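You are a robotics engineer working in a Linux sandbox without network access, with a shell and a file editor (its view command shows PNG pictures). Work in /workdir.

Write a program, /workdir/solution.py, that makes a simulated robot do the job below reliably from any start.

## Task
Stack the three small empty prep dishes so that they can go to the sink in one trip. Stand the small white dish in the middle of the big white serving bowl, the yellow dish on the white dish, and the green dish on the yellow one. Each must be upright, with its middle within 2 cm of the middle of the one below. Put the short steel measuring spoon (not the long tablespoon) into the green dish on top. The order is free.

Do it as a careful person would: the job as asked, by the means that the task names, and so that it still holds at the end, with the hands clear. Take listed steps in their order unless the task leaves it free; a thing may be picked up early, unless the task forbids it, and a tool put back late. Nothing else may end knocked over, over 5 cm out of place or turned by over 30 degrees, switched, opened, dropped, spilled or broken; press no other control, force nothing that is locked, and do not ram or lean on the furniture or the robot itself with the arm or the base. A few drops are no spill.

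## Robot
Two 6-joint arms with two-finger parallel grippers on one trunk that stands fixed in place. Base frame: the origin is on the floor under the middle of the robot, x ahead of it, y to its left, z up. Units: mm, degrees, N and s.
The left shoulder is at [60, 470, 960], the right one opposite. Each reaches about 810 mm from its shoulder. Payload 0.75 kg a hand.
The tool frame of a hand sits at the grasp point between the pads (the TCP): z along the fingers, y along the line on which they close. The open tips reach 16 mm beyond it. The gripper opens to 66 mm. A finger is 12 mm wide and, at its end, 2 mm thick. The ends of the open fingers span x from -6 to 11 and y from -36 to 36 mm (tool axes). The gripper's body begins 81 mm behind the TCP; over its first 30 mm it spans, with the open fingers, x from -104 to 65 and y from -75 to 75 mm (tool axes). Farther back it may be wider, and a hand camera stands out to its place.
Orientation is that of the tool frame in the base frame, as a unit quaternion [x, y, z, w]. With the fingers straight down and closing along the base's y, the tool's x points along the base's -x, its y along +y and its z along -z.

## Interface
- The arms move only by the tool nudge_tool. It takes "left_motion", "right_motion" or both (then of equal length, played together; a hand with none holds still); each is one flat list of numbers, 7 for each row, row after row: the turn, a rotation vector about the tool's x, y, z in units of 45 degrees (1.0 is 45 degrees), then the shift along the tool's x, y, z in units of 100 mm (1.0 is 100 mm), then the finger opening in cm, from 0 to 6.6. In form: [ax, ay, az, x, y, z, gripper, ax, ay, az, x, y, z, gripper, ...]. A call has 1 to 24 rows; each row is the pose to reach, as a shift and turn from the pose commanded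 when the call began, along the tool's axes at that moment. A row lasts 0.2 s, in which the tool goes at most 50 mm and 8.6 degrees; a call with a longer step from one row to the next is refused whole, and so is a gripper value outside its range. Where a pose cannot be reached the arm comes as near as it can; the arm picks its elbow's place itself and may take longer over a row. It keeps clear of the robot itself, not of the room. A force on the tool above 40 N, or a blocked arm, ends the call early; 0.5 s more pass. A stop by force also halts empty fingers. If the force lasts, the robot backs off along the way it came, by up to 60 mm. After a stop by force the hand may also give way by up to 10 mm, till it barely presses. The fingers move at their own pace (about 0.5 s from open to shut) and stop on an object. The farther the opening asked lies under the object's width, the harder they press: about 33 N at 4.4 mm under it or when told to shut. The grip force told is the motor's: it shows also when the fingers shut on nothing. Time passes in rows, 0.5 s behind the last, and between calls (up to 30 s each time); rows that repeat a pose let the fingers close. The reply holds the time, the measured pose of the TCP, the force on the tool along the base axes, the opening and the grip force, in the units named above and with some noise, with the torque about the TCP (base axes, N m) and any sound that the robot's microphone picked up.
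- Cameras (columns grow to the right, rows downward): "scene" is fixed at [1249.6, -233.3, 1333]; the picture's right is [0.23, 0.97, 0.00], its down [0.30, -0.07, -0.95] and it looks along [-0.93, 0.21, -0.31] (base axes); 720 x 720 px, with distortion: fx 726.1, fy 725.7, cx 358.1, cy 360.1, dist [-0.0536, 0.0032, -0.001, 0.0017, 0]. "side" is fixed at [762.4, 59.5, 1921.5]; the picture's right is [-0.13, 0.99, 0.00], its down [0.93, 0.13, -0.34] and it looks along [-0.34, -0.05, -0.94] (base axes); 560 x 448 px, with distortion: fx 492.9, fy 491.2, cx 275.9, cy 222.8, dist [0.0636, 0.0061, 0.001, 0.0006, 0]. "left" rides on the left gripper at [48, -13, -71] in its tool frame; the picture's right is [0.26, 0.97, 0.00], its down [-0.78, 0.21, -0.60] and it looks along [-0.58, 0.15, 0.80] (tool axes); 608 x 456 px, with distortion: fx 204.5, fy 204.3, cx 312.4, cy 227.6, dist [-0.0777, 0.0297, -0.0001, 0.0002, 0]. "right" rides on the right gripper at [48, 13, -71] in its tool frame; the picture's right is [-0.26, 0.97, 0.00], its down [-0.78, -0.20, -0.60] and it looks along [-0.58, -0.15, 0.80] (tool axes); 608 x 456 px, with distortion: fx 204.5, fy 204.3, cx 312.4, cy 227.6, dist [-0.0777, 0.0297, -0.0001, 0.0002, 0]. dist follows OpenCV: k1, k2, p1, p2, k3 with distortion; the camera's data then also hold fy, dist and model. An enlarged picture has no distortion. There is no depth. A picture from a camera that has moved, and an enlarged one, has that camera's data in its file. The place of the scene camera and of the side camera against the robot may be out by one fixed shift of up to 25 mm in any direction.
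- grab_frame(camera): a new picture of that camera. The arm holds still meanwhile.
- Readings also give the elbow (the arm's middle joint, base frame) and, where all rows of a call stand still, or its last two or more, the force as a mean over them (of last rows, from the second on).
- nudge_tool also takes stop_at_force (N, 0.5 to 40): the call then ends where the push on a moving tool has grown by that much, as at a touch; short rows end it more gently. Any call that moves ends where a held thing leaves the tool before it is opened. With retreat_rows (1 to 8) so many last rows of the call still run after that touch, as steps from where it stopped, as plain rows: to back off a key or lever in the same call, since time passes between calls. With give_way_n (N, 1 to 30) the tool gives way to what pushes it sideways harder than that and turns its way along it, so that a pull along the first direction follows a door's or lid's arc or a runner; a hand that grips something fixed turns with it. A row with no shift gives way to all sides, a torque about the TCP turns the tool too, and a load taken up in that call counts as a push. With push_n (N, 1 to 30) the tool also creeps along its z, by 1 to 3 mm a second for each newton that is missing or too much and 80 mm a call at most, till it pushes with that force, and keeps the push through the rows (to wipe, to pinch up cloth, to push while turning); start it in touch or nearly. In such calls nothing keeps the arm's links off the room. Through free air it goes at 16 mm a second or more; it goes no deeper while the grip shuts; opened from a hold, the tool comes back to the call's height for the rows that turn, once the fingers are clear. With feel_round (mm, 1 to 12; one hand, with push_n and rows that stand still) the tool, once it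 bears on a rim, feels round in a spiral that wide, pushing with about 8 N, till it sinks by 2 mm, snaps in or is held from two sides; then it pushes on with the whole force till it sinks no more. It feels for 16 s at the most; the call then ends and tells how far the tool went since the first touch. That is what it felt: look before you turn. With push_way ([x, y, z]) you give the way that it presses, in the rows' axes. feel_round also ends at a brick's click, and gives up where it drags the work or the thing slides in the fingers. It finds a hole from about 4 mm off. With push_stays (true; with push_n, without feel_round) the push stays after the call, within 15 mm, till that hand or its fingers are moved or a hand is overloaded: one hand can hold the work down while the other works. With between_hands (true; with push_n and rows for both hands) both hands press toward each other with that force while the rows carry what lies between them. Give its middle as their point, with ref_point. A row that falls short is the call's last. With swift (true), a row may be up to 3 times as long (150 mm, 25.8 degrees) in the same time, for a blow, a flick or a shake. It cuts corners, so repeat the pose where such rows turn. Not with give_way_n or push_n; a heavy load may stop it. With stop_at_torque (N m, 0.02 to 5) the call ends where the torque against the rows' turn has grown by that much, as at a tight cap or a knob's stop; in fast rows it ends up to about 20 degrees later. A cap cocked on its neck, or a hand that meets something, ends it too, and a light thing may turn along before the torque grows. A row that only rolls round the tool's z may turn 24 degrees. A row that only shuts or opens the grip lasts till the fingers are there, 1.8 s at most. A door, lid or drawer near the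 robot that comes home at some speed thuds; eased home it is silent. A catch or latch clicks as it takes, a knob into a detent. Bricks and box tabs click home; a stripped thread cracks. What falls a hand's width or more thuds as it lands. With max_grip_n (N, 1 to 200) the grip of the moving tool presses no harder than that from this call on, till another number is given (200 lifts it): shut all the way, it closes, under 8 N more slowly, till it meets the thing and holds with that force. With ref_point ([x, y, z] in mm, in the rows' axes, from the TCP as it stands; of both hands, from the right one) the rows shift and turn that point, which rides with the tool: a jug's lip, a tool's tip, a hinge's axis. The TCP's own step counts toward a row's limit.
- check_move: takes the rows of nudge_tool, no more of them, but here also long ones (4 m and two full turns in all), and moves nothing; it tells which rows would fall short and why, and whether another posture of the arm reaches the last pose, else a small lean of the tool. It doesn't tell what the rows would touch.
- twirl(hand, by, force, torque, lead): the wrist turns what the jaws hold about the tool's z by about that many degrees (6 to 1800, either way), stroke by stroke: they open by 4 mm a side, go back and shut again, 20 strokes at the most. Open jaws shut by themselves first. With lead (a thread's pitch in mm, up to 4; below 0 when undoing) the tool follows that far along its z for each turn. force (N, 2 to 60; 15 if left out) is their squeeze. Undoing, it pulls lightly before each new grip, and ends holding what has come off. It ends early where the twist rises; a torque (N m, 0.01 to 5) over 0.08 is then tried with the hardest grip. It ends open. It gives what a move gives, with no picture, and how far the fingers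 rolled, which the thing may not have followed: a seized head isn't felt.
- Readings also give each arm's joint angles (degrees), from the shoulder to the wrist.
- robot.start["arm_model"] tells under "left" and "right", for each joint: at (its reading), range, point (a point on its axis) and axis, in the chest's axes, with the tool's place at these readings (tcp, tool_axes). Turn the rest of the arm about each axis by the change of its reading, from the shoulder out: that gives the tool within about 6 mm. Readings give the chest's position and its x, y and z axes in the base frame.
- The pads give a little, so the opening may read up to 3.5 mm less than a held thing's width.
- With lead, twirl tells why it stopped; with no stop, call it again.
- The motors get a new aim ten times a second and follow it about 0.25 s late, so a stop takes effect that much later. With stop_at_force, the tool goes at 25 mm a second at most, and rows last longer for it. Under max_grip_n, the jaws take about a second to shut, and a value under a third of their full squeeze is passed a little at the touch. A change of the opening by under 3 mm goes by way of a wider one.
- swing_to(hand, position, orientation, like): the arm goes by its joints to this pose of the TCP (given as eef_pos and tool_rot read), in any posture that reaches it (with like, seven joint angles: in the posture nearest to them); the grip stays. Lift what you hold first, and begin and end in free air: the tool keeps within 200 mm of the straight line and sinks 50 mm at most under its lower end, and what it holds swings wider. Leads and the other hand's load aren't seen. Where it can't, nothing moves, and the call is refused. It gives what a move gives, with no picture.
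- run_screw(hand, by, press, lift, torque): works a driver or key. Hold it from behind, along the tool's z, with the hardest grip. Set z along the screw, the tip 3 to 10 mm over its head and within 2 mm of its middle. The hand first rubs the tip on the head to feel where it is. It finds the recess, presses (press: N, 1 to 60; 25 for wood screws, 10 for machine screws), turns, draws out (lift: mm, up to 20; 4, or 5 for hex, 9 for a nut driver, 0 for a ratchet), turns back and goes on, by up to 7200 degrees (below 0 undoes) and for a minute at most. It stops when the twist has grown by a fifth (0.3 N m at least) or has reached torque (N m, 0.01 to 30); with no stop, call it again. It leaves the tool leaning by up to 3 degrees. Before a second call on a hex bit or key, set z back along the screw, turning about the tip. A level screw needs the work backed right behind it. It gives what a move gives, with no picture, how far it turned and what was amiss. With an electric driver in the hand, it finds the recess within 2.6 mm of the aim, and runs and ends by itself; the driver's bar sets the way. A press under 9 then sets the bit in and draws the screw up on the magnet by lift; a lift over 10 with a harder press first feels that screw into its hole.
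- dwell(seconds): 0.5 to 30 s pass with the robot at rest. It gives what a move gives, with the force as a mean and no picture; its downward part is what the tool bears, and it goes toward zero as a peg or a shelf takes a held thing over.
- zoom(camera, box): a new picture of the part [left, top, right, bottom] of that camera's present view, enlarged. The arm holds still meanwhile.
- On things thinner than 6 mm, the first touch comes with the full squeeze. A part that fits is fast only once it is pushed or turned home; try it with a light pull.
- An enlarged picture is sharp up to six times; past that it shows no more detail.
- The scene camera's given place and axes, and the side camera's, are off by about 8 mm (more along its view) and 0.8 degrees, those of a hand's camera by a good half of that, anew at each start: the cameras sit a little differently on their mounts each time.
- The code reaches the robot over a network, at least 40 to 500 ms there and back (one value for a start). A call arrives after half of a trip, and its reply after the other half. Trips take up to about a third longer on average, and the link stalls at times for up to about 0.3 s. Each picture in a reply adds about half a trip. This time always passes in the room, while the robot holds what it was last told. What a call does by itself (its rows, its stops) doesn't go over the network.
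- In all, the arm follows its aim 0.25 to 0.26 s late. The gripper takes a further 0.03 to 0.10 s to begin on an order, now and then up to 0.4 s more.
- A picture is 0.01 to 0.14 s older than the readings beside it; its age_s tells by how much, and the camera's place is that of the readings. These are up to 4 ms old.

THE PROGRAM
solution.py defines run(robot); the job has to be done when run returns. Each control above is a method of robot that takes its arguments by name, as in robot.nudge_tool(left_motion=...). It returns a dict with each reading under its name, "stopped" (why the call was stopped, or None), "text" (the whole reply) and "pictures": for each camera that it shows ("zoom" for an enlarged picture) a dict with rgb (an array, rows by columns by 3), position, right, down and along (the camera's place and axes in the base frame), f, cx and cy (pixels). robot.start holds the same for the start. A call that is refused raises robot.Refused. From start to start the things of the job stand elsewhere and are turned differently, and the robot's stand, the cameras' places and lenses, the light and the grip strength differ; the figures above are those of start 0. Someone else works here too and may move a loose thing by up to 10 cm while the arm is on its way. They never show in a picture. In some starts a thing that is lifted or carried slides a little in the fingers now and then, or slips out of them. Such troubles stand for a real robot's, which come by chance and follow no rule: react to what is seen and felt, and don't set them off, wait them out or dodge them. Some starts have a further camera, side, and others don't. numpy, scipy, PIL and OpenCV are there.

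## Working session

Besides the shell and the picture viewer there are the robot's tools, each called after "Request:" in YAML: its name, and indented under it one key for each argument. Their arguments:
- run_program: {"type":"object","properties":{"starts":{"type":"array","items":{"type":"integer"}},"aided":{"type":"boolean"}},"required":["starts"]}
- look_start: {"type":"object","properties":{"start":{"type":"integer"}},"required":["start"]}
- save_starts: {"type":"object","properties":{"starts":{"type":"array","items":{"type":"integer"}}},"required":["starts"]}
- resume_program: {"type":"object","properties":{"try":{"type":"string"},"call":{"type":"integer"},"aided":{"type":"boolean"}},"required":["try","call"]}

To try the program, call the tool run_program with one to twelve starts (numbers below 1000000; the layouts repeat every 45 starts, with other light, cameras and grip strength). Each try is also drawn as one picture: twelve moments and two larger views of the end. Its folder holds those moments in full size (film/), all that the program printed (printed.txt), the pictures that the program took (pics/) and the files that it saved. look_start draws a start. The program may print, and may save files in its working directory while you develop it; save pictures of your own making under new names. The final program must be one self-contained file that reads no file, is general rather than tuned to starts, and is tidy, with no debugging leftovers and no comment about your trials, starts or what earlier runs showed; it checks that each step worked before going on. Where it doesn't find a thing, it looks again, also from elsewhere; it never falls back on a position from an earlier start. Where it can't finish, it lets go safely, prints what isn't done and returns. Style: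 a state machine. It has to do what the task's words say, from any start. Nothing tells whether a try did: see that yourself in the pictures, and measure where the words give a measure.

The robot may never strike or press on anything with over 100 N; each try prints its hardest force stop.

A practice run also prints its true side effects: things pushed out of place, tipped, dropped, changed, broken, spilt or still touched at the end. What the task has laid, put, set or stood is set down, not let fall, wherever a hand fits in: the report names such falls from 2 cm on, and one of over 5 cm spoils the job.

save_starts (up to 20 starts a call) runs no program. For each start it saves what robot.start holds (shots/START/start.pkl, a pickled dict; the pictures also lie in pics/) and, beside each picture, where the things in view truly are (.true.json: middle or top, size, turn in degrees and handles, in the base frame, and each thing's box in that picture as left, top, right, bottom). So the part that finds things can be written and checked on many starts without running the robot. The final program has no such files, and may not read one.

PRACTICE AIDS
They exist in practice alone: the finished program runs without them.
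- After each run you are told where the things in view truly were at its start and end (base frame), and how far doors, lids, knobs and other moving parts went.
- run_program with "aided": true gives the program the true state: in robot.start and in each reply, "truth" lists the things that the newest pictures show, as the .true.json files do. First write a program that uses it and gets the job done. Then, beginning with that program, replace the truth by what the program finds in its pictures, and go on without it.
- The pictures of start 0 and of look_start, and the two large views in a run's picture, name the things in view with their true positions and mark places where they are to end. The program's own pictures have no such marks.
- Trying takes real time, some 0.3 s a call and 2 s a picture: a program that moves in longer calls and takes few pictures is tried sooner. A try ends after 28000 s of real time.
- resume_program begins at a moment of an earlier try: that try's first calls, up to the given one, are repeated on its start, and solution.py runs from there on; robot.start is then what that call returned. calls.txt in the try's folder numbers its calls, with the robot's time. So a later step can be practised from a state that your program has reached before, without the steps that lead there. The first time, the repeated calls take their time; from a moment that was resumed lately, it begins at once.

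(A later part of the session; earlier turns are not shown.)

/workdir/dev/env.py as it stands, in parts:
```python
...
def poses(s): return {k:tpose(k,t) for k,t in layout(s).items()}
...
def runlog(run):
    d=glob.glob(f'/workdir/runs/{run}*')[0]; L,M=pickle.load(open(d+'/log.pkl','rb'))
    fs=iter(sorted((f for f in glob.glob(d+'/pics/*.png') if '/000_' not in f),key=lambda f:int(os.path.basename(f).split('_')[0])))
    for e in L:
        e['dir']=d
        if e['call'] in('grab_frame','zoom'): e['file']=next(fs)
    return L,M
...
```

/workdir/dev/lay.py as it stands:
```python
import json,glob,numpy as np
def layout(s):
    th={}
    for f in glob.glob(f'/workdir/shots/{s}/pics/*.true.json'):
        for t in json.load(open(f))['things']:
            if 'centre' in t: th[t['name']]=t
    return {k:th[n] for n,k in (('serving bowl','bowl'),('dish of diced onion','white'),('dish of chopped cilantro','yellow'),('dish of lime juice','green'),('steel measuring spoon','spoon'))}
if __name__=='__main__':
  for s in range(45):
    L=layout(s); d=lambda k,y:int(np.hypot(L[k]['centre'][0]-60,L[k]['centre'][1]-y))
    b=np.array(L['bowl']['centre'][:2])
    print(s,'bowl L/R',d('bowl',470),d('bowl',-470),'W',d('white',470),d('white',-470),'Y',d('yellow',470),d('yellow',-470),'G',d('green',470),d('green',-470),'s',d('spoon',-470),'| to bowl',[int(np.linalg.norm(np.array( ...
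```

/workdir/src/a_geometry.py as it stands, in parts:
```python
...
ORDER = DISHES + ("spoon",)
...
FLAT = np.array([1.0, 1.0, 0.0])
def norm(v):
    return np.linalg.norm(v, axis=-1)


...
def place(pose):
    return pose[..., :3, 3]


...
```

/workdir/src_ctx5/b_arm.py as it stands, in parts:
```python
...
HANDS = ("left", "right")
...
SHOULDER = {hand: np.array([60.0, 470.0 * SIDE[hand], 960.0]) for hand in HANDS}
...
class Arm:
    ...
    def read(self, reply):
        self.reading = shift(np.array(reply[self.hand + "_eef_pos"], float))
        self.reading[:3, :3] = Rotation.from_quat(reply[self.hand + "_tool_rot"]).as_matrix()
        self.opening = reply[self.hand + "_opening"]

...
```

```bash
cd /workdir; sed -n 291,560p src/f_job.py; cat dev/hook.py dev/o.sh dev/sub.py
```

```text
                    cost, *plan = self.planner.transfer(name, self.things[name], stances(name, resting))
                    if onward + cost < best[0]:
                        best, self.stopover = (onward + cost, *plan), resting
        return best

    # ---- states

    def survey(self):
        """Look over the counter with each hand, and with the fixed camera for what they miss."""
        best = {}
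        for hand in ("right", "left"):
            self.use(hand)
            self.go_to(LOOKOUTS[0])
            view = self.look()
            for name in ("bowl",) + DISHES:
                seen = self.find(view, name)
                if seen and seen.score > best.get(name, (0, None))[0]:
                    best[name] = seen.score, seen.pose
            if "spoon" not in self.things:
                self.find(view, "spoon")
            self.clutter.add(view)
        self.things.update({name: pose for name, (_, pose) in best.items()})
        missing = [name for name in ("bowl",) + DISHES if name not in best]
        view = missing and self.look("scene")
        for name in missing:
            self.find(view, name)
        return State.INSPECT

    def inspect(self):
        """Look into the bowl, check what was put there last, and choose what is next."""
        if "bowl" not in self.things and not self.seek("bowl"):
            return State.FINISH
        self.use(self.hand_for(self.things["bowl"]))
        for aside in (0, 30, -30):
            self.go_to_vantage(self.things["bowl"], 190, aside)
            view = self.look()
            if not self.refind(view, "bowl", 15):
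                del self.things["bowl"]
                return State.INSPECT
            self.clutter.add(view)
            if self.confirm_top(view):
                self.name = next((name for name in ORDER if name not in self.stack), None)
                return State.LOCATE if self.name else State.FINISH
        del self.things[self.stack.popitem()[0]]
        return State.INSPECT

    def confirm_top(self, view):
        """See whether the topmost thing of the stack is there; a dish that stands badly is struck off."""
        dishes = [name for name in self.stack if name != "spoon"]
        if not dishes:
            return True
        name = dishes[-1]
        if not self.measure(view, name, 8, 5):
            return False
        middle = place(self.things[name])
        off = middle - place(self.things[SUPPORT[name]]) - SEAT[SUPPORT[name]] * UP
        # Distance is what a picture tells least well, and the height of the seat is known.
        slide = (view.eye - middle) * off[2] / (middle[2] - view.eye[2])
        if abs(off[2]) > 14 or lean(self.things[name]) > 9 or norm(off + slide) > 16.5:
            self.stack.pop("spoon", None)
            del self.stack[name]
            return True
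        self.stack[name] = middle + slide - place(self.things["bowl"])
        self.put("bowl", self.things["bowl"])
        return "spoon" not in self.stack or glint(view, self.things[name]) > STEEL_GLINT

    def locate(self):
        """Take a close look at the thing to be fetched."""
        name = self.name
        if name not in self.things and not self.seek(name):
            return State.FINISH
        self.use(self.hand_for(self.things[name]))
        for aside in (0, 35):
            self.go_to_vantage(self.things[name], 170, aside)
            view = self.look()
            found = self.find(view, name) if name == "spoon" else self.refind(view, name, 15)
            self.clutter.add(view)
            if found:
                return State.PLAN
        del self.things[name]
        return State.LOCATE

    def plan(self):
        """Draw the bowl nearer if need be; else choose hand and grip, straight to the stack or by a stopover."""
        self.stopover = None
        if not self.bowl_pulled:
            _, hand, self.grip, pick = self.plan_pull()
            if hand:
                self.use(hand)
                self.things["bowl"] = pick @ np.linalg.inv(self.grip)
                return State.PULL_BOWL
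        _, hand, self.grip, pick = self.planner.transfer(self.name, self.things[self.name], self.goals())
        if hand is None:
            _, hand, self.grip, pick = self.plan_stopover()
        if hand is None:
            print(f"No way is free to bring the {self.name} to its place.")
            return State.FINISH
        self.use(hand)
        self.things[self.name] = pick @ np.linalg.inv(self.grip)
        return State.APPROACH

    def pull_bowl(self):
        """Pinch the bowl's rim and slide it a little toward the robot."""
        arm, planned = self.arm, self.things["bowl"]
        self.travel(self.above(planned @ self.grip, 60), 40.0)
        if not self.measure(self.look(), "bowl", 10, 2) or apart(planned, self.things["bowl"]) > 25:
            return State.INSPECT
        tool = self.things["bowl"] @ self.grip
        arm.settle(arm.raised(tool, HOVER))
        arm.settle(tool)
        arm.grip(0.0)
        if arm.opening > 1.8:
            self.bowl_pulled = True
            arm.follow(arm.straight(arm.pose, self.pull @ arm.pose, 4.0), touching=True)
            self.put("bowl", self.pull @ self.things["bowl"])
        self.let_go()
        return State.INSPECT

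    def approach(self):
        """Come down on the thing, measuring it anew on the way, till the fingers straddle it."""
        arm, name = self.arm, self.name
        planned = self.things[name]
        self.travel(self.above(planned @ self.grip), APPROACH_OPENING)
        for height in (HOVER + 35, HOVER) if name == "spoon" else (HOVER + 35, HOVER, 0.0):
            overlook = shift(AHEAD * 24 * (name == "spoon"))
            arm.settle(arm.raised(self.things[name] @ overlook @ self.grip, height), 4.0 if height else 2.5)
            before = self.things[name]
            if not self.measure(self.look(), name, 8) and height <= HOVER:
                return State.LOCATE
            if apart(planned, self.things[name]) > 25 or (height == 0 and apart(before, self.things[name]) > 9):
                return State.LOCATE
        if name == "spoon":
            self.touch_counter(self.things[name] @ self.grip)
        return State.GRASP

    def grasp(self):
        """Shut the fingers, lift, and check that the thing came along."""
        name, arm = self.name, self.arm
        self.picks[name] += 1
        if self.picks[name] > MAX_PICKS:
            print(f"The {name} cannot be held.")
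            return State.FINISH
        self.origin, self.bowl_rechecked = self.things[name], False
        arm.grip(0.0)
        self.holding = self.grips_something()
        if self.holding:
            arm.line(arm.raised(arm.pose, 25.0), pace=7)
            if name == "spoon" and arm.opening < 4:
                self.holding = self.see_spoon_on_edge()
        if self.holding and self.feel_and_see(self.look()):
            return State.CARRY
        self.let_go()
        return State.LOCATE

    def see_spoon_on_edge(self):
        """Nearly shut fingers have either missed the spoon or turned it on edge, which swings its head aside."""
        self.arm.line(self.arm.raised(self.arm.pose, 40.0), pace=10)
        view, held = self.look(), self.arm.pose @ np.linalg.inv(self.grip)
        poses = (held @ shift(SPOON_PINCH) @ turn(UP, np.arange(-24, 25, 3))[:, None] @ turn(AHEAD, [-90, 90])
                 @ shift(-SPOON_PINCH)).reshape(-1, 4, 4)
        match = SteelMap(view, around(held, 130), held[2, 3]).match(poses)
        if any(seen.score > max(match.max(), SPOON_FIT) for seen in search_spoon(view, around(self.origin, 130))):
            return False
        self.grip = relative(poses[match.argmax()], self.arm.pose)
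        return True

    def feel_and_see(self, view):
        """Check that the thing is still held, and measure how."""
        if not self.grips_something():
            return False
        if self.name != "spoon":
            seen = track(view, self.name, self.arm.pose @ np.linalg.inv(self.grip), 6, 6)
            if seen.quality > GOOD_FIT:
                self.grip = relative(seen.pose, self.arm.pose)
        self.things[self.name] = self.arm.pose @ np.linalg.inv(self.grip)
        for part in shape_parts(self.name):
            view.cover(apply(self.things[self.name], part))
        self.window = view, self.arm.pose
        return True

    def carry(self):
        """Bring the thing near its place and see that the bowl is still there; else it goes back where it was."""
        tool, _ = self.planner.cheapest(self.arm, self.name, self.grip, *self.goals(), limit=np.inf)
        goal = tool @ np.linalg.inv(self.grip)
        if self.stopover is not None:
            self.berth = goal
            self.travel(self.above(tool, HOVER))
            return State.SET_DOWN
        self.berth = shift(-place(self.things[SUPPORT[self.name]])) @ goal
        before, outlooks = self.things["bowl"], self.outlooks(self.above(tool, 70))
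        for _ in range(3):
            self.travel(outlooks[0])
            outlooks = outlooks[norm(place(outlooks) - place(outlooks[0])) > 60]
            view = self.look()
            if not self.feel_and_see(view):
                return State.RECOVER
            if self.refind(view, "bowl", 12):
                return State.CARRY if apart(before, self.things["bowl"]) > 20 else State.SET_DOWN
        self.stopover = self.origin
        return State.CARRY

    def set_down(self):
        """Lower the thing onto its support in ever shorter steps, measuring both on the way, and let go."""
        arm, name = self.arm, self.name
        support = SUPPORT[name] if self.stopover is None else None

        def goal(height):
            """The spoon's head enters the dish in the middle, and goes on toward the wall below the rim."""
            berth = shift(place(self.things[support])) @ self.berth if support else self.berth
            aside = 11 * unit(berth[:3, 0] * FLAT) * (name == "spoon" and height > 20)
            return arm.raised(shift(-aside) @ berth @ self.grip, height)

        def lower(height, **manner):
            """Never upward, for a shoulder that turns round ends far off."""
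            arm.line(goal(min(height, arm.pose[2, 3] - goal(0.0)[2, 3] - 3)), **manner)

        self.travel(self.above(goal(0.0), 70.0 if name == "spoon" else 60.0))
        for doubt, height in ((8, 45.0 if name == "spoon" else 28.0), (3, 28.0 if name == "spoon" else 15.0)):
            view = self.look()
            if not self.feel_and_see(view):
                return State.RECOVER
            if support and not self.measure_support(view, doubt) and not self.bowl_rechecked:
                self.bowl_rechecked = True
                return State.CARRY
            lower(height, pace=10)
        lower(7.0, pace=5)
        arm.line(goal(0.0 if name == "spoon" else -2.0), pace=3, touching=True)
        self.things[name] = goal(0.0) @ np.linalg.inv(self.grip)
        if support:
            self.stack[name] = place(self.things[name]) - place(self.things["bowl"])
        self.let_go()
        return State.INSPECT

    def recover(self):
        """After a stop or a lost hold: go on with what is still held, else let go and look again."""
        self.arm.send([self.arm.command] * 2)
        if self.holding and self.feel_and_see(self.look()):
            return State.CARRY
        self.let_go()
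        for name, pose in self.things.items():
            if name not in self.stack:
                self.things[name] = shift(place(pose) * FLAT + RESTING_LEVEL[name] * UP) @ turn(UP, bearing(pose[:3, 0]))
        return State.INSPECT

    def finish(self):
        """Put down what is still held, take the hands away and tell how things stand."""
        with suppress(Stopped, self.robot.Refused):
            if self.holding:
                self.stopover = self.origin
                self.carry()
                self.set_down()
        for _ in range(3):
            with suppress(Stopped, self.robot.Refused):
                self.go_to(PARKING)
                break
        missing = [name for name in ORDER if name not in self.stack]
        print("Not in place: " + ", ".join(missing) if missing else "The dishes are stacked and the spoon is in the green one.")


def run(robot):
    Job(robot).run()


# ======== dev hook
import pickle, time, traceback
NAMES={'serving bowl':'bowl','dish of diced onion':'white','dish of chopped cilantro':'yellow','dish of lime juice':'green','steel measuring spoon':'spoon'}
np.set_printoptions(suppress=True,precision=1,linewidth=220)
class Spy:
    def __init__(s,robot):
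        s.r=robot; s.start=robot.start; s.Refused=robot.Refused; s.log=[]; s.T={}; s.n=0; s.job=None; s.state=''; s.out=open('out.txt','w'); s.upd(robot.start); s.t=0
    def upd(s,r):
        for t in r.get('truth',[]):
            if t['name'] in NAMES and 'centre' in t: s.T[NAMES[t['name']]]=t
    def tp(s,k):
        t=s.T[k]; return shift(np.array(t['centre'],float)+UP*{'bowl':50,'spoon':-9}.get(k,23))@turn(UP,t['yaw'] if k=='spoon' else 0)
    def say(s,*a): print(s.n,*a,file=s.out,flush=True)
    def __getattr__(s,name):
        def f(**kw):
            r=getattr(s.r,name)(**kw); s.n+=1; s.upd(r); j=s.job; s.t=r.get('time_s',s.t)
            s.log.append(dict(n=s.n,call=name,kw=kw,state=s.state,name=j.name,hand=j.arm.hand,holding=j.holding,grip=j.grip,things=dict(j.things),mounts={k:v.pose for k,v in j.mounts.items()},tints=dict(j.tints),mis={h:a.misreading.copy() for h,a in j.arms.items()},berth=j.berth,T=dict(s.T),r={k:v for k,v in r.items() if k not in('pictures','truth')}))
            if r.get('stopped') or 'thud' in r['text']: s.say('  TEXT',(r.get('stopped') or '')[:90],r.get(j.arm.hand+'_eef_pos'),r.get(j.arm.hand+'_contact_force'),[l for l in r['text'].split('\n') if 'ound' in l or 'thud' in l])
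            return r
        return f
def run(robot):
    spy=Spy(robot); job=spy.job=Job(spy); moves=[]
    def wrap_state(st):
        f=getattr(job,st.name.lower())
        def g():
            spy.state=st.name; nx=f(); k=job.name; a=job.arm; x=''
            if k in spy.T: x='%s tilt %s'%(spy.T[k]['centre'],spy.T[k]['tilt'])
            if st is State.PLAN and job.grip is not None and nx is not State.FINISH: x+=' tilt %.0f tip %s stop %s'%(180-lean(job.grip),apply(job.grip,FINGERTIP[None])[0],None if job.stopover is None else place(job.stopover))
            spy.say('t%.0f'%spy.t,st.name,k,a.hand,'->',nx and nx.name,'open',a.opening,x); return nx
        setattr(job,st.name.lower(),g)
    for st in State: wrap_state(st)
    def wrap_see(nm):
        f=getattr(job,nm)
        def g(view,name,*a,**k):
            r=f(view,name,*a,**k)
            spy.say('   ',nm,name,'MISS' if not r else 'q%.2f s%.2f err %s tilt %s'%(r.quality,r.score,place(r.pose)-place(spy.tp(name)) if name in spy.T else place(r.pose),np.degrees(r.pose[:2,2]) if name!='spoon' else (round(bearing(r.pose[:3,0])),round(np.degrees(np.arctan2(*r.pose[2,1:3]))),spy.T.get('spoon',{}).get('yaw'),spy.T.get('spoon',{}).get('tilt'))),'' if not(r and view.arm) else view.arm.misreading[2:5]*[1,57.3,57.3]); return r
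        setattr(job,nm,g)
    wrap_see('find'); wrap_see('measure'); wrap_see('refind')
    ms=job.measure_support
    def g2(view,mm):
        k=SUPPORT[job.name]; b=place(job.things[k]); r=ms(view,mm); n=job.name
        spy.say('    support',k,r,'change',place(job.things[k])-b,'rel',(place(job.things[k])-place(spy.tp(k)))-(place(job.things[n])-place(spy.tp(n))) if k in spy.T and n in spy.T else ''); return r
    job.measure_support=g2
    fs=job.feel_and_see
    def g(view):
        r=fs(view); k=job.name; spy.say('    held',r,'open',job.arm.opening,'tip',apply(job.grip,FINGERTIP[None])[0],'tilt %.0f'%(180-lean(job.grip)),'err',place(job.things[k])-place(spy.tp(k)) if k in spy.T else '',np.degrees(job.things[k][:2,2]),spy.T.get(k,{}).get('tilt')); return r
    job.feel_and_see=g
    for a in job.arms.values():
        def mk(a,f):
            def g(path,touching=False,**o):
                p0=a.pose; f(path,touching,**o); moves.append(dict(n=spy.n,h=a.hand,state=spy.state,touch=touching,p0=p0,want=pose_for(a.hand,path[-1])[0],pose=a.pose,cmd=a.command,model=a.model.copy(),path=np.array(path)))
            return g
        a.follow=mk(a,a.follow)
    try: MAIN(job,spy)
    except Exception: print(traceback.format_exc()[-900:])
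    pickle.dump((spy.log,moves),open('log.pkl','wb'))

def MAIN(job,spy): job.run()
cut -c1-185 /workdir/runs/$1/out.txt | sed 's/stopped in row/row/; s/tilt \[ *-*0\. *-*0\.\]//; s/the force on the tool passed its limit at 40 N (the readings/FORCE/; s/measure/m/; s/  */ /g' | sed -n "${2:-1,400}p"
def sub(f,*pairs):
    f='/workdir/'+f; s=open(f).read()
    for a,b in zip(pairs[::2],pairs[1::2]):
        assert a in s,(f,a); s=s.replace(a,b)
    open(f,'w').write(s)
def between(f,a,b,new):
    f='/workdir/'+f; s=open(f).read(); i=s.index(a); j=s.index(b,i+1) if b else len(s)
    open(f,'w').write(s[:i]+new+s[j:])
```

```bash
cd /workdir; ls runs | tail -20; sh dev/o.sh 015_start97; echo; sh dev/o.sh 015_start100; cat dev/env.py dev/tplan.py
```

```text
012_start54
012_start56
012_start57
012_start58
012_start61
012_start62
013_start112
013_start90
013_start91
013_start97
014_start24
014_start34
014_start36
014_start8
015_start100
015_start108
015_start112
015_start91
015_start96
015_start97
2 find bowl q0.91 s0.67 err [26. 8.7 -8.3] [ 1.1 -0.6 0.8]
2 find white MISS 
2 find yellow MISS 
2 find green q0.62 s0.55 err [19.2 4. 0.2] [ 1.5 -0.3 1. ]
2 find spoon MISS 
6 find bowl MISS 
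6 find white q0.96 s0.84 err [-1.6 2.5 0.7] [-0.7 -1.7 0.4]
6 find yellow q0.85 s0.76 err [-9.5 1.6 -1.3] [ 0.4 -2. 0.7]
6 find green MISS 
7 find spoon MISS 
7 t24 SURVEY None left -> INSPECT open 66.0 
9 refind bowl q0.92 s0.76 err [-0.3 -2. -0.7] [ 3.8 -3.6 0.7]
9 t31 INSPECT white left -> LOCATE open 66.0 [585.0, 335.0, 933.0] tilt 0
11 refind white q0.96 s0.87 err [-7.5 -3.2 1.7] [ 0.5 -3.7 0.2]
11 t36 LOCATE white left -> PLAN open 66.0 [585.0, 335.0, 933.0] tilt 0
13 t48 PLAN white right -> PULL_BOWL open 66.0 [585.0, 335.0, 933.0] tilt 0 tilt 15 tip [119. 0. -18.] stop None
16 m bowl q0.92 s0.66 err [-2. 7. 0.9] [-2. 0.7 1.9]
24 t72 PULL_BOWL white right -> INSPECT open 30.2 [585.0, 335.0, 933.0] tilt 0
26 refind bowl q0.95 s0.79 err [-1.1 6.3 1.4] [-4.9 1.1 2.1]
26 t78 INSPECT white right -> LOCATE open 66.0 [585.0, 335.0, 933.0] tilt 0
29 refind white q0.95 s0.87 err [-6.3 -2.8 0.5] [-0.5 -3.6 0. ]
29 t89 LOCATE white left -> PLAN open 66.0 [585.0, 335.0, 933.0] tilt 0
29 t89 PLAN white left -> FINISH open 66.0 [585.0, 335.0, 933.0] tilt 0
30 t100 FINISH white left -> None open 66.0 [585.0, 335.0, 933.0] tilt 0

2 find bowl q0.88 s0.66 err [ 9.4 -25.6 4.5] [ 0. 0.5 -2. ]
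2 find white q0.92 s0.81 err [ 27. -25.1 0.5] [ 0.2 0.8 -1.8]
2 find yellow MISS 
2 find green q0.80 s0.72 err [ 3.3 -30.1 -2.1] [ 0.9 0.8 -1.7]
3 find spoon q0.78 s0.78 err [ 1. -18. 0.] tilt (100, 0, 106.0, 0) [ 0.9 0.8 -1.7]
7 find bowl MISS 
7 find white q0.96 s0.84 err [-9.1 0.5 1.3] [-2. 0.6 1.3]
7 find yellow q0.86 s0.77 err [-7.6 10.9 -3.1] [-1.3 0.7 1.5]
7 find green MISS 
7 t18 SURVEY None left -> INSPECT open 65.9 
10 refind bowl q0.96 s0.79 err [ 6.2 -8.1 -0.5] [ 3.5 1.2 -2.2]
10 t29 INSPECT white right -> LOCATE open 65.9 [449.0, 272.0, 933.0] tilt 0
13 refind white q0.95 s0.86 err [-7. -0.2 0.8] [-3.9 0.9 1.5]
13 t37 LOCATE white left -> PLAN open 65.9 [449.0, 272.0, 933.0] tilt 0
14 t45 PLAN white right -> PULL_BOWL open 65.9 [449.0, 272.0, 933.0] tilt 0 tilt 15 tip [119. 0. -18.] stop None
16 m bowl q0.90 s0.69 err [ 7.9 -13.5 1.2] [-0.6 1.7 -1.2]
25 t66 PULL_BOWL white right -> INSPECT open 30.1 [449.0, 272.0, 933.0] tilt 0
27 refind bowl q0.97 s0.79 err [ 4.3 -7. -1.7] [ 2.2 1.9 -1.7]
27 t70 INSPECT white right -> LOCATE open 65.9 [449.0, 272.0, 933.0] tilt 0
30 refind white q0.95 s0.86 err [-7.3 0.2 0.2] [-4.3 1.1 1.6]
30 t79 LOCATE white left -> PLAN open 65.9 [449.0, 272.0, 933.0] tilt 0
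30 t79 PLAN white left -> FINISH open 65.9 [449.0, 272.0, 933.0] tilt 0
31 t88 FINISH white left -> None open 65.9 [449.0, 272.0, 933.0] tilt 0
import sys,time,pickle,json,glob,os;sys.path.insert(0,'/workdir/dev')
from lay import layout
from mont import mont,lab
for f in sorted(glob.glob('/workdir/src/[a-e]_*.py')): exec(compile(open(f).read(),f,'exec'))
np.set_printoptions(suppress=True,precision=1,linewidth=220)
def tpose(k,t):
    c=np.array(t['centre'],float); return shift(c+UP*{'bowl':50,'spoon':-9}.get(k,23))@turn(UP,t['yaw'] if k=='spoon' else 0)
def poses(s): return {k:tpose(k,t) for k,t in layout(s).items()}
def start(s): return pickle.load(open(f'/workdir/shots/{s}/start.pkl','rb'))
def rpose(r,h):
    p=shift(np.array(r[h+'_eef_pos'],float)); p[:3,:3]=Rotation.from_quat(r[h+'_tool_rot']).as_matrix(); return p
def canvas(v,z=1,g=.75): return cv2.resize((255*(np.clip(v.rgb[...,::-1],0,255)/255)**g).astype(np.uint8),None,fx=z,fy=z,interpolation=cv2.INTER_CUBIC)
def dots(im,v,pose,edges,z=1):
    if len(edges)==0: return im
    a,o,c=edge_offsets(v,pose,edges,2)
    for u,oo,cc in zip(v.project(apply(pose,edges[:,:3])),o,c): cv2.circle(im,tuple(np.round((u+.5)*z-.5).astype(int)),1+(z>2),(255,0,0) if abs(oo)<1 and cc>.4 else (0,0,255),-1)
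    return im
def show(im,v,name,pose,z=1):
    e=outline(name,place(relative(pose,v.camera))); return dots(im,v,pose,e[v.sees(apply(pose,e[:,:3]))],z)
def runlog(run):
    d=glob.glob(f'/workdir/runs/{run}*')[0]; L,M=pickle.load(open(d+'/log.pkl','rb'))
    fs=iter(sorted((f for f in glob.glob(d+'/pics/*.png') if '/000_' not in f),key=lambda f:int(os.path.basename(f).split('_')[0])))
    for e in L:
        e['dir']=d
        if e['call'] in('grab_frame','zoom'): e['file']=next(fs)
    return L,M
def picture(e):
    f=e['file']; p=json.load(open(f[:-3]+'json')); p['rgb']=cv2.imread(f)[...,::-1]; return p
def logview(e):
    p=picture(e); h=e['kw']['camera']; L=e
    if h not in HANDS: return View(p)
    cam=View(p).camera; return p,h
def rect(v,c,half=90,step=.5,z=8):
    g=np.stack(np.broadcast_arrays(*np.ogrid[c[0]-half:c[0]+half:step,c[1]-half:c[1]+half:step],910.+z),-1); return v.sample(v.rgb,v.project(g))
def oldview(e,skew=(0,0,0),dz=0,L=None):
    """view of a log entry of the old runs, with a given misreading"""
    p=picture(e); h=e['kw']['camera']
    if h not in HANDS: v=View(p); v.counter=counter_colour(v); return v
    r=[x for x in L[:e['n']] if h+'_eef_pos' in x['r']][-1]['r']; T=rpose(r,h)
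    m=next((x['mounts'][h] for x in L[e['n']:] if h in x['mounts']),np.eye(4))
    A=moved(T,np.r_[0,0,dz,np.radians(skew)])
    v=View(p,A@m@np.linalg.inv(T)); v.cover_fingers(A,r[h+'_opening']); v.tool=A
    v.counter=next((x['tints'][h] for x in L[e['n']:] if h in x['tints']),v.counter); return v
def lview(L,n,after=False):
    """view of log entry n, with the calibration of that time (or after it)"""
    e=L[n-1]; p=picture(e); h=e['kw']['camera']
    if h not in HANDS: v=View(p); v.counter=counter_colour(v); return v
    r=[x for x in L[:n] if h+'_eef_pos' in x['r']][-1]['r']; T=rpose(r,h)
    m=next((x['mounts'][h] for x in L[n:] if h in x['mounts']),np.eye(4))
    A=moved(T,(L[min(n,len(L)-1)] if after else e)['mis'][h])
    v=View(p,A@m@np.linalg.inv(T)); v.cover_fingers(A,r[h+'_opening']); v.tool=A; v.opening=r[h+'_opening']
    v.counter=next((x['tints'][h] for x in L[n:] if h in x['tints']),v.counter); return v
def showspoon(im,v,P,z=1,col=(255,0,0)):
    pts=np.vstack([SPOON_HEAD+SPOON_HEAD_AXES*AROUND[::4,:3,0],along_handle(np.arange(-62.,27,6))])
    for u in v.project(apply(P,pts)): cv2.circle(im,tuple(np.round((u+.5)*z-.5).astype(int)),1,col,-1)
    return im
exec(open('/workdir/dev/env.py').read())
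class R: start=start(0)
arms={h:Arm(R,h) for h in HANDS}
class C: under=staticmethod(lambda p:0)
def detail(T):
    T=dict(T); pl=Planner(arms,T,C); out=[]
    for name in ORDER:
        goals=berths(name,T); cost,hand,grip,pick=pl.transfer(name,T[name],goals)
        if hand:
            tool,_=pl.cheapest(arms[hand],name,grip,*goals)
            out.append('%s%s %.1f t%.0f %.0f/%.0f'%(name[0],hand[0].upper(),cost,180-lean(tool),norm(arms[hand].wrist(pick)),norm(arms[hand].wrist(tool))))
        else: out.append(name[0]+' NONE')
        if name!='spoon': T[name]=seat(name,T)
    return ' | '.join(out)
for s in (range(45) if len(sys.argv)<2 else map(int,sys.argv[1].split(','))):
    T=poses(s); t0=time.time(); c0=Planner(arms,T,C).forecast(ORDER); r=''
    if c0>9:
        cs={b:Planner(arms,{**T,'bowl':shift(BOWL_PULL*turn(UP,b)[:3,0])@T['bowl']},C).forecast(ORDER) for b in (130,155,180,205,230)}
        b=min(cs,key=cs.get); r='\n     pull %d %.1f '%(b,cs[b])+detail({**T,'bowl':shift(BOWL_PULL*turn(UP,b)[:3,0])@T['bowl']})+' %.0fs'%(time.time()-t0)
    if c0>6: print(s,'%.1f'%c0,detail(T),r,flush=True)
```

```bash
cd /workdir; export OMP_NUM_THREADS=1; cat > /tmp/l.py <<'E'
exec(open('/workdir/dev/env.py').read())
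for s in range(45):
    T=poses(s); print(s,' '.join('%s(%d,%d)'%(k[0],*place(T[k])[:2]) for k in ('bowl',)+ORDER), 'dL %.0f dR %.0f'%tuple(norm((place(T['bowl'])-SHOULDER[h])*FLAT) for h in HANDS))
E
python /tmp/l.py; time python dev/tplan.py 6,7,10,18,22,26
```

```text
0 b(460,-18) w(354,303) y(704,138) g(592,-230) s(504,-345) dL 631 dR 604
1 b(454,-13) w(313,249) y(445,227) g(501,-251) s(324,-299) dL 623 dR 603
2 b(440,55) w(512,350) y(657,258) g(664,-134) s(520,-253) dL 563 dR 648
3 b(408,45) w(363,265) y(573,262) g(634,-167) s(434,-254) dL 549 dR 622
4 b(410,54) w(386,323) y(650,265) g(487,-160) s(314,-230) dL 544 dR 630
5 b(369,-66) w(311,253) y(611,80) g(608,-120) s(404,-283) dL 619 dR 509
6 b(506,-72) w(404,300) y(532,163) g(562,-303) s(426,-301) dL 702 dR 598
7 b(591,-24) w(585,335) y(619,195) g(724,-255) s(600,-349) dL 725 dR 693
8 b(400,-17) w(370,272) y(613,189) g(629,-266) s(317,-309) dL 594 dR 566
9 b(519,-1) w(456,314) y(597,218) g(658,-295) s(448,-309) dL 658 dR 656
10 b(535,-50) w(449,272) y(732,145) g(693,-267) s(432,-283) dL 704 dR 634
11 b(383,158) w(428,473) y(629,251) g(597,-7) s(415,-144) dL 449 dR 706
12 b(417,117) w(505,353) y(706,319) g(646,-104) s(460,-235) dL 502 dR 687
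13 b(382,58) w(315,273) y(591,186) g(627,-55) s(387,-180) dL 523 dR 618
14 b(410,73) w(423,315) y(627,207) g(493,-164) s(401,-191) dL 529 dR 646
15 b(366,100) w(303,403) y(583,198) g(574,0) s(295,-101) dL 480 dR 647
16 b(382,105) w(383,366) y(658,238) g(586,-161) s(376,-257) dL 487 dR 659
17 b(410,30) w(305,316) y(623,208) g(566,-232) s(409,-300) dL 562 dR 610
18 b(547,57) w(520,392) y(652,263) g(662,-170) s(525,-305) dL 639 dR 718
19 b(484,37) w(437,313) y(748,194) g(598,-208) s(555,-370) dL 606 dR 661
20 b(483,-26) w(388,308) y(535,206) g(560,-328) s(344,-291) dL 652 dR 613
21 b(402,71) w(370,358) y(540,269) g(505,-124) s(398,-288) dL 526 dR 640
22 b(591,13) w(418,254) y(605,209) g(486,-208) s(347,-302) dL 701 dR 718
23 b(507,120) w(439,432) y(698,311) g(489,-100) s(499,-247) dL 568 dR 740
24 b(384,36) w(327,241) y(555,251) g(614,-109) s(362,-232) dL 542 dR 601
25 b(410,-37) w(395,293) y(612,152) g(541,-275) s(347,-357) dL 616 dR 557
26 b(562,27) w(445,280) y(606,258) g(617,-293) s(554,-192) dL 670 dR 706
27 b(432,-40) w(410,371) y(470,145) g(510,-307) s(360,-298) dL 631 dR 569
28 b(511,0) w(447,315) y(610,224) g(689,-220) s(452,-303) dL 651 dR 651
29 b(507,18) w(376,298) y(630,224) g(611,-258) s(442,-324) dL 636 dR 662
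30 b(500,17) w(326,269) y(623,225) g(550,-273) s(351,-263) dL 632 dR 656
31 b(520,0) w(470,278) y(741,193) g(533,-195) s(381,-216) dL 658 dR 658
32 b(462,-188) w(353,175) y(533,67) g(493,-486) s(353,-488) dL 771 dR 491
33 b(468,-50) w(317,185) y(605,158) g(484,-345) s(337,-277) dL 661 dR 586
34 b(385,24) w(323,292) y(593,220) g(469,-240) s(294,-281) dL 552 dR 591
35 b(410,105) w(391,425) y(604,311) g(614,-165) s(463,-132) dL 506 dR 673
36 b(399,-16) w(409,299) y(583,207) g(523,-346) s(415,-235) dL 593 dR 567
37 b(402,13) w(421,289) y(610,151) g(665,-224) s(379,-204) dL 571 dR 592
38 b(356,82) w(417,328) y(544,226) g(511,-212) s(435,-333) dL 488 dR 626
39 b(410,51) w(319,310) y(626,264) g(514,-183) s(340,-266) dL 546 dR 628
40 b(535,16) w(481,272) y(607,228) g(691,-187) s(464,-230) dL 657 dR 680
41 b(410,-32) w(409,322) y(602,180) g(497,-254) s(381,-245) dL 612 dR 561
42 b(410,-42) w(442,239) y(568,172) g(652,-178) s(472,-291) dL 620 dR 553
43 b(434,11) w(453,335) y(588,236) g(683,-193) s(438,-287) dL 592 dR 609
44 b(472,0) w(345,244) y(619,219) g(514,-193) s(342,-206) dL 625 dR 625
6 33.7 w NONE | yL 5.4 t46 456/575 | gR 0.7 t34 446/546 | sR 2.6 t51 408/539 
     pull 130 8.7 wL 3.7 t31 324/579 | yL 1.7 t37 468/569 | gR 0.7 t34 444/549 | sR 2.6 t51 408/543 5s
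7 44.1 w NONE | yL 10.6 t49 500/589 | gR 4.2 t49 556/580 | sR 4.3 t70 561/563 
     pull 155 19.7 wL 9.7 t37 447/589 | yL 3.7 t43 503/573 | gR 3.0 t49 556/567 | sR 3.3 t70 561/549 5s
10 45.1 w NONE | yL 17.7 t52 593/561 | gR 1.2 t43 546/547 | sR 1.1 t58 449/546 
     pull 130 22.6 wL 4.2 t31 369/582 | yL 15.9 t52 593/564 | gR 1.3 t43 546/550 | sR 1.3 t58 449/549 4s
18 20.3 wL 1.8 t28 409/565 | yL 0.8 t34 538/555 | gR 9.0 t55 541/587 | sR 8.8 t67 457/564 
     pull 205 12.2 wL 1.0 t25 420/561 | yL 0.6 t31 545/551 | gR 3.1 t49 537/572 | sR 7.4 t72 530/549 3s
22 44.7 w NONE | yL 5.2 t46 485/574 | gR 9.1 t55 546/586 | sR 5.5 t78 394/569 
     pull 180 15.5 wL 4.9 t34 343/578 | yL 2.3 t37 505/576 | gR 4.2 t49 400/578 | sR 4.2 t68 375/563 6s
26 18.0 wL 4.7 t34 353/575 | yL 2.1 t37 487/574 | gR 6.6 t52 471/584 | sR 4.7 t70 549/576 
     pull 180 8.9 wL 1.9 t28 374/568 | yL 0.9 t34 497/558 | gR 3.2 t46 470/579 | sR 2.9 t70 549/551 4s
real	0m32.421s
user	0m28.826s
sys	0m3.592s
```

```bash
cd /workdir; export OMP_NUM_THREADS=1; cat > /tmp/l.py <<'E'
exec(open('/workdir/dev/env.py').read())
for run in ('015_start97','015_start100','015_start112'):
    L,M=runlog(run); print(run)
    for e in L:
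        if e['state']=='PULL_BOWL' or e['n'] in(2,26,27):
            r=e['r']; h=e['hand']; b=e['T'].get('bowl',{})
            print(e['n'],e['call'],r.get(h+'_eef_pos'),r.get(h+'_contact_force'),r.get(h+'_opening'),b.get('centre'),b.get('yaw'),b.get('tilt'),place(e['things']['bowl']) if 'bowl' in e['things'] else '')
E
python /tmp/l.py; ls runs/015_start97; cat runs/015_start97/printed.txt
```

```text
015_start97
2 grab_frame None None None [591.0, -24.0, 960.0] 177.0 0 
14 nudge_tool [453.0, -146.4, 1081.8] [-12.1, -12.0, -7.5] 40.0 [591.0, -24.0, 960.0] 177.0 0 [ 590.7  -26.  1009.3]
15 nudge_tool [461.8, -101.3, 1056.7] [2.5, 1.6, 6.7] 40.0 [591.0, -24.0, 960.0] 177.0 0 [ 590.7  -26.  1009.3]
16 grab_frame None None None [591.0, -24.0, 960.0] 177.0 0 [ 590.7  -26.  1009.3]
17 nudge_tool [465.2, -92.6, 1046.3] [2.9, 1.5, 7.1] 40.0 [591.0, -24.0, 960.0] 177.0 0 [ 589.   -17.  1010.9]
18 nudge_tool [466.2, -90.4, 1050.2] [-3.2, -3.6, 2.6] 40.0 [591.0, -24.0, 960.0] 177.0 0 [ 589.   -17.  1010.9]
19 nudge_tool [479.7, -74.9, 1009.9] [2.5, 0.4, 5.4] 40.0 [591.0, -24.0, 960.0] 177.0 0 [ 589.   -17.  1010.9]
20 nudge_tool [480.0, -74.7, 1009.2] [-7.6, -8.3, -0.1] 3.1 [589.0, -25.0, 961.0] 177.0 1 [ 589.   -17.  1010.9]
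21 nudge_tool [455.6, -64.8, 1008.6] [21.9, 18.0, 8.2] 3.1 [567.0, -19.0, 961.0] 176.0 1 [ 589.   -17.  1010.9]
22 nudge_tool [448.1, -58.9, 1007.4] [16.5, 17.1, 5.5] 30.2 [568.0, -19.0, 960.0] 176.0 0 [ 554.6   -1.  1010.9]
23 nudge_tool [439.6, -67.7, 1039.5] [12.9, 15.0, 2.1] 30.2 [568.0, -19.0, 960.0] 176.0 0 [ 554.6   -1.  1010.9]
24 nudge_tool [433.1, -74.7, 1055.1] [8.6, 8.6, -0.9] 30.2 [568.0, -19.0, 960.0] 176.0 0 [ 554.6   -1.  1010.9]
26 grab_frame None None None [568.0, -19.0, 960.0] 176.0 0 [ 554.6   -1.  1010.9]
27 nudge_tool [268.3, -445.0, 1253.1] [8.0, 3.4, 11.7] 66.0 [568.0, -19.0, 960.0] 176.0 0 [ 566.9  -12.7 1011.4]
015_start100
2 grab_frame None None None [535.0, -50.0, 960.0] -90.0 0 
15 nudge_tool [400.5, -97.5, 1063.9] [-10.9, -13.8, -5.4] 40.0 [535.0, -50.0, 960.0] -90.0 0 [ 541.2  -58.1 1009.5]
16 grab_frame None None None [535.0, -50.0, 960.0] -90.0 0 [ 541.2  -58.1 1009.5]
17 nudge_tool [407.2, -98.0, 1046.1] [0.4, 1.0, 6.9] 40.0 [535.0, -50.0, 960.0] -90.0 0 [ 542.9  -63.5 1011.2]
18 nudge_tool [408.5, -96.8, 1046.9] [-10.6, -11.4, -4.9] 40.0 [535.0, -50.0, 960.0] -90.0 0 [ 542.9  -63.5 1011.2]
19 nudge_tool [409.1, -96.1, 1047.4] [-2.7, -2.7, -6.2] 40.0 [535.0, -50.0, 960.0] -90.0 0 [ 542.9  -63.5 1011.2]
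20 nudge_tool [420.5, -82.1, 1009.4] [0.2, 0.7, 5.4] 40.0 [535.0, -50.0, 960.0] -90.0 0 [ 542.9  -63.5 1011.2]
21 nudge_tool [420.2, -80.4, 1007.7] [-0.3, 1.3, 4.6] 3.2 [538.0, -60.0, 961.0] -96.0 1 [ 542.9  -63.5 1011.2]
22 nudge_tool [396.1, -70.9, 1006.2] [18.6, 16.5, 6.7] 3.2 [515.0, -57.0, 962.0] -99.0 2 [ 542.9  -63.5 1011.2]
23 nudge_tool [396.0, -70.5, 1006.2] [2.6, 5.5, 2.7] 30.1 [517.0, -57.0, 960.0] -99.0 0 [ 508.5  -47.4 1011.2]
24 nudge_tool [383.9, -68.2, 1031.0] [0.5, 1.0, -6.8] 30.1 [517.0, -57.0, 960.0] -99.0 0 [ 508.5  -47.4 1011.2]
25 nudge_tool [377.0, -78.6, 1057.5] [7.8, 10.3, -1.3] 30.1 [517.0, -57.0, 960.0] -99.0 0 [ 508.5  -47.4 1011.2]
26 nudge_tool [419.5, -132.9, 1200.7] [-8.5, -6.3, -4.2] 65.9 [517.0, -57.0, 960.0] -99.0 0 [ 508.5  -47.4 1011.2]
27 grab_frame None None None [517.0, -57.0, 960.0] -99.0 0 [ 508.5  -47.4 1011.2]
015_start112
2 nudge_tool [289.9, -291.9, 1251.2] [9.7, 9.6, 15.5] 66.1 [591.0, 13.0, 960.0] -90.0 0 
13 nudge_tool [434.1, 122.7, 1128.8] [-6.1, 6.6, -11.5] 40.0 [591.0, 13.0, 960.0] -90.0 0 [ 585.9    6.9 1011.3]
14 nudge_tool [459.5, 98.0, 1073.4] [1.9, -0.3, 7.5] 40.0 [591.0, 13.0, 960.0] -90.0 0 [ 585.9    6.9 1011.3]
15 grab_frame None None None [591.0, 13.0, 960.0] -90.0 0 [ 585.9    6.9 1011.3]
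16 nudge_tool [469.9, 89.5, 1049.5] [-2.3, 2.0, 3.7] 40.0 [591.0, 13.0, 960.0] -90.0 0 [ 589.     6.6 1009.8]
17 nudge_tool [470.7, 88.7, 1048.5] [-14.6, 13.6, -5.9] 40.0 [591.0, 13.0, 960.0] -90.0 0 [ 589.     6.6 1009.8]
18 nudge_tool [472.3, 88.0, 1041.6] [-1.4, 2.4, -0.8] 40.0 [591.0, 13.0, 960.0] -90.0 0 [ 589.     6.6 1009.8]
19 nudge_tool [485.6, 76.4, 1010.5] [-7.6, 7.6, 0.4] 40.0 [591.0, 13.0, 960.0] -90.0 0 [ 589.     6.6 1009.8]
20 nudge_tool [486.5, 73.8, 1012.5] [-2.4, 4.0, -8.8] 40.0 [591.0, 13.0, 960.0] -90.0 0 [ 589.     6.6 1009.8]
21 nudge_tool [484.2, 71.4, 1014.4] [-6.4, 4.8, -6.1] 3.5 [593.0, 16.0, 960.0] -87.0 0 [ 589.     6.6 1009.8]
22 nudge_tool [452.4, 75.6, 1012.3] [23.9, -22.0, 7.5] 3.2 [566.0, 25.0, 962.0] -85.0 2 [ 589.     6.6 1009.8]
23 nudge_tool [447.6, 72.5, 1012.2] [9.7, -8.9, -1.0] 30.2 [567.0, 24.0, 960.0] -84.0 0 [ 551.     6.6 1009.8]
24 nudge_tool [437.6, 82.1, 1041.6] [-1.0, 1.4, -9.4] 30.2 [567.0, 24.0, 960.0] -84.0 0 [ 551.     6.6 1009.8]
25 nudge_tool [431.4, 88.5, 1059.7] [0.8, -1.4, -9.5] 30.2 [567.0, 24.0, 960.0] -84.0 0 [ 551.     6.6 1009.8]
26 nudge_tool [439.5, 111.9, 1212.2] [-0.9, 1.2, -11.7] 66.1 [567.0, 24.0, 960.0] -84.0 0 [ 551.     6.6 1009.8]
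27 grab_frame None None None [567.0, 24.0, 960.0] -84.0 0 [ 551.     6.6 1009.8]
calls.txt
film
film.png
log.pkl
out.txt
pics
printed.txt
solution.py
No way is free to bring the white to its place.
Not in place: white, yellow, green, spoon
```

```bash
cd /workdir; sh dev/o.sh 015_start112 | sed -n '30,125p' | cut -c1-150
```

```text
40 m white q0.88 s0.77 err [-4.3 -1.6 0.1] [-7.9 1.3 3.1]
42 m white q0.84 s0.74 err [-4. -1.6 -0.1] [-7.9 1.2 3.1]
44 m white q0.76 s0.67 err [-3.7 -1.2 -0.1] [-7.8 1.1 3.1]
44 t106 APPROACH white left -> GRASP open 29.9 [433.0, 322.0, 933.0] tilt 0
47 held True open 5.8 tip [ 4. 41.3 -18.2] tilt 31 err [-3.3 -2.6 0.3] [-0.9 -2.7] 3
47 t110 GRASP white left -> CARRY open 5.8 [433.0, 325.0, 951.0] tilt 3
50 held True open 5.8 tip [ 4. 41.3 -18.2] tilt 31 err [-6.6 -6.5 0.4] [ 0.2 -1. ] 2
50 refind bowl q0.84 s0.59 err [-5.2 -6.4 -0.5] [-7.3 1.6 2.4]
50 t119 CARRY white left -> SET_DOWN open 5.8 [494.0, 58.0, 1047.0] tilt 2
53 held True open 5.8 tip [ 4. 41.3 -18.2] tilt 31 err [-5.4 -5.4 0.9] [ 0.1 -0.4] 1
53 support bowl True change [0.5 0.4 0.8] rel [ 0.7 -0.6 -0.6]
55 held True open 5.8 tip [ 4.5 41.5 -17.7] tilt 31 err [-5. -5.9 0.5] [ 0.6 -0.6] 1
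55 support bowl True change [-0. -0.2 -0.4] rel [ 0.3 -0.3 -0.7]
61 t143 SET_DOWN white left -> INSPECT open 29.9 [569.0, 24.0, 941.0] tilt 0
63 refind bowl q0.93 s0.80 err [-3.3 -4.4 0.7] [-8.6 1.9 1.9]
63 m white q0.61 s0.55 err [-7.2 -2.4 3.3] [-8.6 1.9 1.9]
63 t148 INSPECT yellow left -> LOCATE open 65.8 [605.0, 209.0, 933.0] tilt 0
65 refind yellow q0.85 s0.77 err [-4. -1. 0.] [-8.2 1.9 2.4]
65 t152 LOCATE yellow left -> PLAN open 65.8 [605.0, 209.0, 933.0] tilt 0
65 t152 PLAN yellow left -> APPROACH open 65.8 [605.0, 209.0, 933.0] tilt 0 tilt 37 tip [ 6.8 42. -18. ] stop None
68 m yellow q0.82 s0.70 err [-2.9 -1.7 -0. ] [-8.2 2. 2.2]
70 m yellow q0.79 s0.70 err [-4.1 -2. 0. ] [-8.5 1.7 2.2]
74 m yellow q0.85 s0.72 err [-3.7 -2.4 -0.5] [-8. 1.7 2.4]
74 t165 APPROACH yellow left -> GRASP open 29.9 [605.0, 209.0, 933.0] tilt 0
77 held True open 5.8 tip [ 5.9 40.6 -19.3] tilt 34 err [-3.9 -2.9 -0.1] [-1.9 -2. ] 3
77 t170 GRASP yellow left -> CARRY open 5.8 [605.0, 209.0, 947.0] tilt 3
80 held True open 5.8 tip [ 6.3 40.9 -19.3] tilt 34 err [-7.4 -6.5 -0. ] [-0.3 -0.9] 2
80 refind bowl q0.87 s0.59 err [-5.7 -6.7 0. ] [-7.4 2.1 2. ]
80 t177 CARRY yellow left -> SET_DOWN open 5.8 [483.0, 32.0, 1059.0] tilt 2
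82 held True open 5.8 tip [ 5.5 40.5 -19.2] tilt 34 err [-5.1 -4.9 0.2] [ 1.1 -0.6] 1
82 support white True change [ 2.1 1.7 -0.7] rel [-0.6 0.4 -0.8]
84 held True open 5.8 tip [ 6. 40.6 -18.7] tilt 35 err [-4.9 -5.6 0. ] [ 0.7 -0.6] 1
84 support white True change [-0.4 -0.1 0.5] rel [-1.3 0.9 -0.2]
90 t198 SET_DOWN yellow left -> INSPECT open 29.9 [563.0, 30.0, 987.0] tilt 0
92 refind bowl q0.93 s0.80 err [-3. -3.6 0.7] [-8.5 2.1 1.8]
92 m yellow q0.68 s0.62 err [-4.7 -2.8 0.4] [-8.5 2.1 1.8]
92 t202 INSPECT green left -> LOCATE open 65.8 [486.0, -208.0, 933.0] tilt 0
95 refind green q0.79 s0.70 err [-5.8 4.4 1.4] [-4.2 -0.9 0.8]
95 t213 LOCATE green right -> PLAN open 66.1 [486.0, -208.0, 933.0] tilt 0
95 t213 PLAN green right -> APPROACH open 66.1 [486.0, -208.0, 933.0] tilt 0 tilt 52 tip [ 11.5 -42. -18. ] stop None
99 m green q0.61 s0.45 err [-5.7 -0.4 -2.4] [ 2.4 -1.5 -1. ]
101 m green q0.52 s0.45 err [-4.6 -0.2 -1.1] [ 2.8 -1.5 -1.8]
103 m green q0.83 s0.70 err [-4.4 -1. -1.2] [ 3.2 -1.6 -2. ]
103 t228 APPROACH green right -> GRASP open 29.9 [486.0, -208.0, 933.0] tilt 0
106 held True open 8.7 tip [ 17.5 -37.8 -17.4] tilt 53 err [-4.5 -0.5 -1.4] [0.6 0. ] 1
106 t232 GRASP green right -> CARRY open 8.7 [481.0, -203.0, 948.0] tilt 1
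110 held True open 4.9 tip [ 17.5 -37.8 -17.4] tilt 53 err [-13.2 -10.9 5.5] [-0.3 1.2] 15
110 refind bowl q0.94 s0.73 err [-2.8 1.7 4.8] [-0.1 -0.9 -0.7]
110 t243 CARRY green right -> SET_DOWN open 4.9 [406.0, 71.0, 1094.0] tilt 15
112 held True open 4.6 tip [ 17.5 -37.8 -17.4] tilt 53 err [-12.6 -10.9 7.3] [1.2 0.4] 17
112 support yellow True change [ 5.1 -4.4 -1. ] rel [12.8 9.3 -3.5]
114 held True open 4.6 tip [ 17.5 -37.8 -17.4] tilt 53 err [-13. -11.1 7.6] [0.2 0.4] 18
114 support yellow True change [-0.3 -0.7 0. ] rel [12.9 8.9 -3.8]
119 t264 SET_DOWN green right -> INSPECT open 29.6 [576.0, 46.0, 1033.0] tilt 0
121 refind bowl q0.84 s0.71 err [-3.5 1.7 1.7] [-4.3 -1.5 0.1]
121 m green q0.65 s0.55 err [-7.5 -1.3 3.8] [-4.3 -1.5 0.1]
121 t270 INSPECT green right -> LOCATE open 65.5 [576.0, 46.0, 1033.0] tilt 0
123 refind green q0.66 s0.60 err [-5.7 -1. 2.1] [-4.3 -1.5 0.1]
123 t274 LOCATE green right -> PLAN open 65.5 [576.0, 46.0, 1033.0] tilt 0
124 t281 PLAN green left -> APPROACH open 65.8 [576.0, 46.0, 1033.0] tilt 0 tilt 46 tip [ 9.3 -42. -18. ] stop None
130 m green q0.83 s0.76 err [-5.7 -0.7 0.5] [-8.5 2.1 1.8]
132 m green q0.83 s0.75 err [-5.8 -0.7 0.2] [-8.5 2.1 1.8]
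136 m green q0.75 s0.65 err [-4.7 -1.1 -1. ] [-8.5 2.1 1.8]
136 t301 APPROACH green left -> GRASP open 29.9 [576.0, 46.0, 1033.0] tilt 0
139 held True open 6.7 tip [ 10.6 -39.8 -17.5] tilt 42 err [-4.9 0. -0.7] [1. 3.4] 4
139 t306 GRASP green left -> CARRY open 6.7 [565.0, 52.0, 1040.0] tilt 4
142 held True open 6.7 tip [ 10.8 -39.3 -17.1] tilt 42 err [-5.1 -1.3 0.1] [-0.4 0.5] 1
142 refind bowl q0.79 s0.61 err [-1.5 -0.2 -0.1] [-9.4 2.2 1.5]
142 t313 CARRY green left -> SET_DOWN open 6.7 [488.0, 106.0, 1109.0] tilt 1
144 held True open 6.7 tip [ 10.9 -39.4 -17.3] tilt 42 err [-4.7 -1.8 -1.6] [ 0.9 -0.5] 1
144 support yellow True change [-5.2 2.6 -0.4] rel [-0. 0.3 1.2]
146 held True open 6.1 tip [ 8. -39.6 -17.9] tilt 39 err [-6. -0. -0.7] [-1. 3.1] 3
146 support yellow True change [-0.2 0.3 -0.1] rel [ 1.1 -1.2 0.2]
152 t334 SET_DOWN green left -> INSPECT open 30.2 [554.0, 40.0, 1033.0] tilt 0
154 refind bowl q0.92 s0.79 err [-2.1 -3.1 0.3] [-9.9 2.1 1.5]
154 m green q0.80 s0.72 err [-5.4 -1.2 1. ] [-9.9 2.1 1.5]
154 t338 INSPECT spoon left -> LOCATE open 66.1 [347.0, -302.0, 919.0] tilt 0
158 find spoon q0.72 s0.72 err [-6. 2.9 0. ] tilt (80, 0, 78.0, 0) [-4.3 -1.5 0.1]
158 t348 LOCATE spoon right -> PLAN open 65.5 [347.0, -302.0, 919.0] tilt 0
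158 t348 PLAN spoon right -> APPROACH open 65.5 [347.0, -302.0, 919.0] tilt 0 tilt 10 tip [-27.7 -0. 0.9] stop None
162 m spoon q0.72 s0.72 err [-8.4 8. 0. ] tilt (75, 0, 78.0, 0) [-4.3 -1.5 0.1]
164 m spoon q0.54 s0.54 err [-8.3 5.5 0. ] tilt (73, 0, 78.0, 0) [-4.3 -1.5 0.1]
166 TEXT row 12 (right hand): the force on the tool changed by as much as was asked; the [330.4, -323.2, 926.6] [-3.2, -2.4, -3.4] []
166 t368 APPROACH spoon right -> GRASP open 29.6 [347.0, -302.0, 919.0] tilt 0
169 held True open 9.0 tip [-27.7 -0. 0.9] tilt 10 err [-3.3 4.9 -5.3] [0.6 0.7] 1
169 t372 GRASP spoon right -> CARRY open 9.0 [341.0, -302.0, 939.0] tilt 1
173 held True open 9.0 tip [-27.7 -0. 0.9] tilt 10 err [ 2.5 1.5 -0.6] [-37.4 -30.6] 58
173 refind bowl q0.74 s0.58 err [-2.1 -3.6 -0.4] [-1.7 -1. -0.2]
173 t384 CARRY spoon right -> SET_DOWN open 9.0 [415.0, -20.0, 1145.0] tilt 58
175 held True open 9.0 tip [-27.7 -0. 0.9] tilt 10 err [3.6 0.5 3.6] [-36.5 -30.9] 56
175 support green True change [ 4.3 -0.3 2.1] rel [-4. -3.1 -1.9]
177 held True open 9.0 tip [-27.7 -0. 0.9] tilt 10 err [4.4 0.6 5.1] [-37.2 -31.4] 58
177 support green True change [ 1.6 -1.5 1. ] rel [-3.2 -4.8 -2.4]
183 t412 SET_DOWN spoon right -> INSPECT open 22.0 [574.0, 60.0, 1046.0] tilt 23
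185 refind bowl q0.90 s0.77 err [-4.4 2.2 0.9] [-4.6 -1.3 0.3]
185 m green q0.62 s0.57 err [-7. 0.2 0.6] [-4.6 -1.3 0.3]
```

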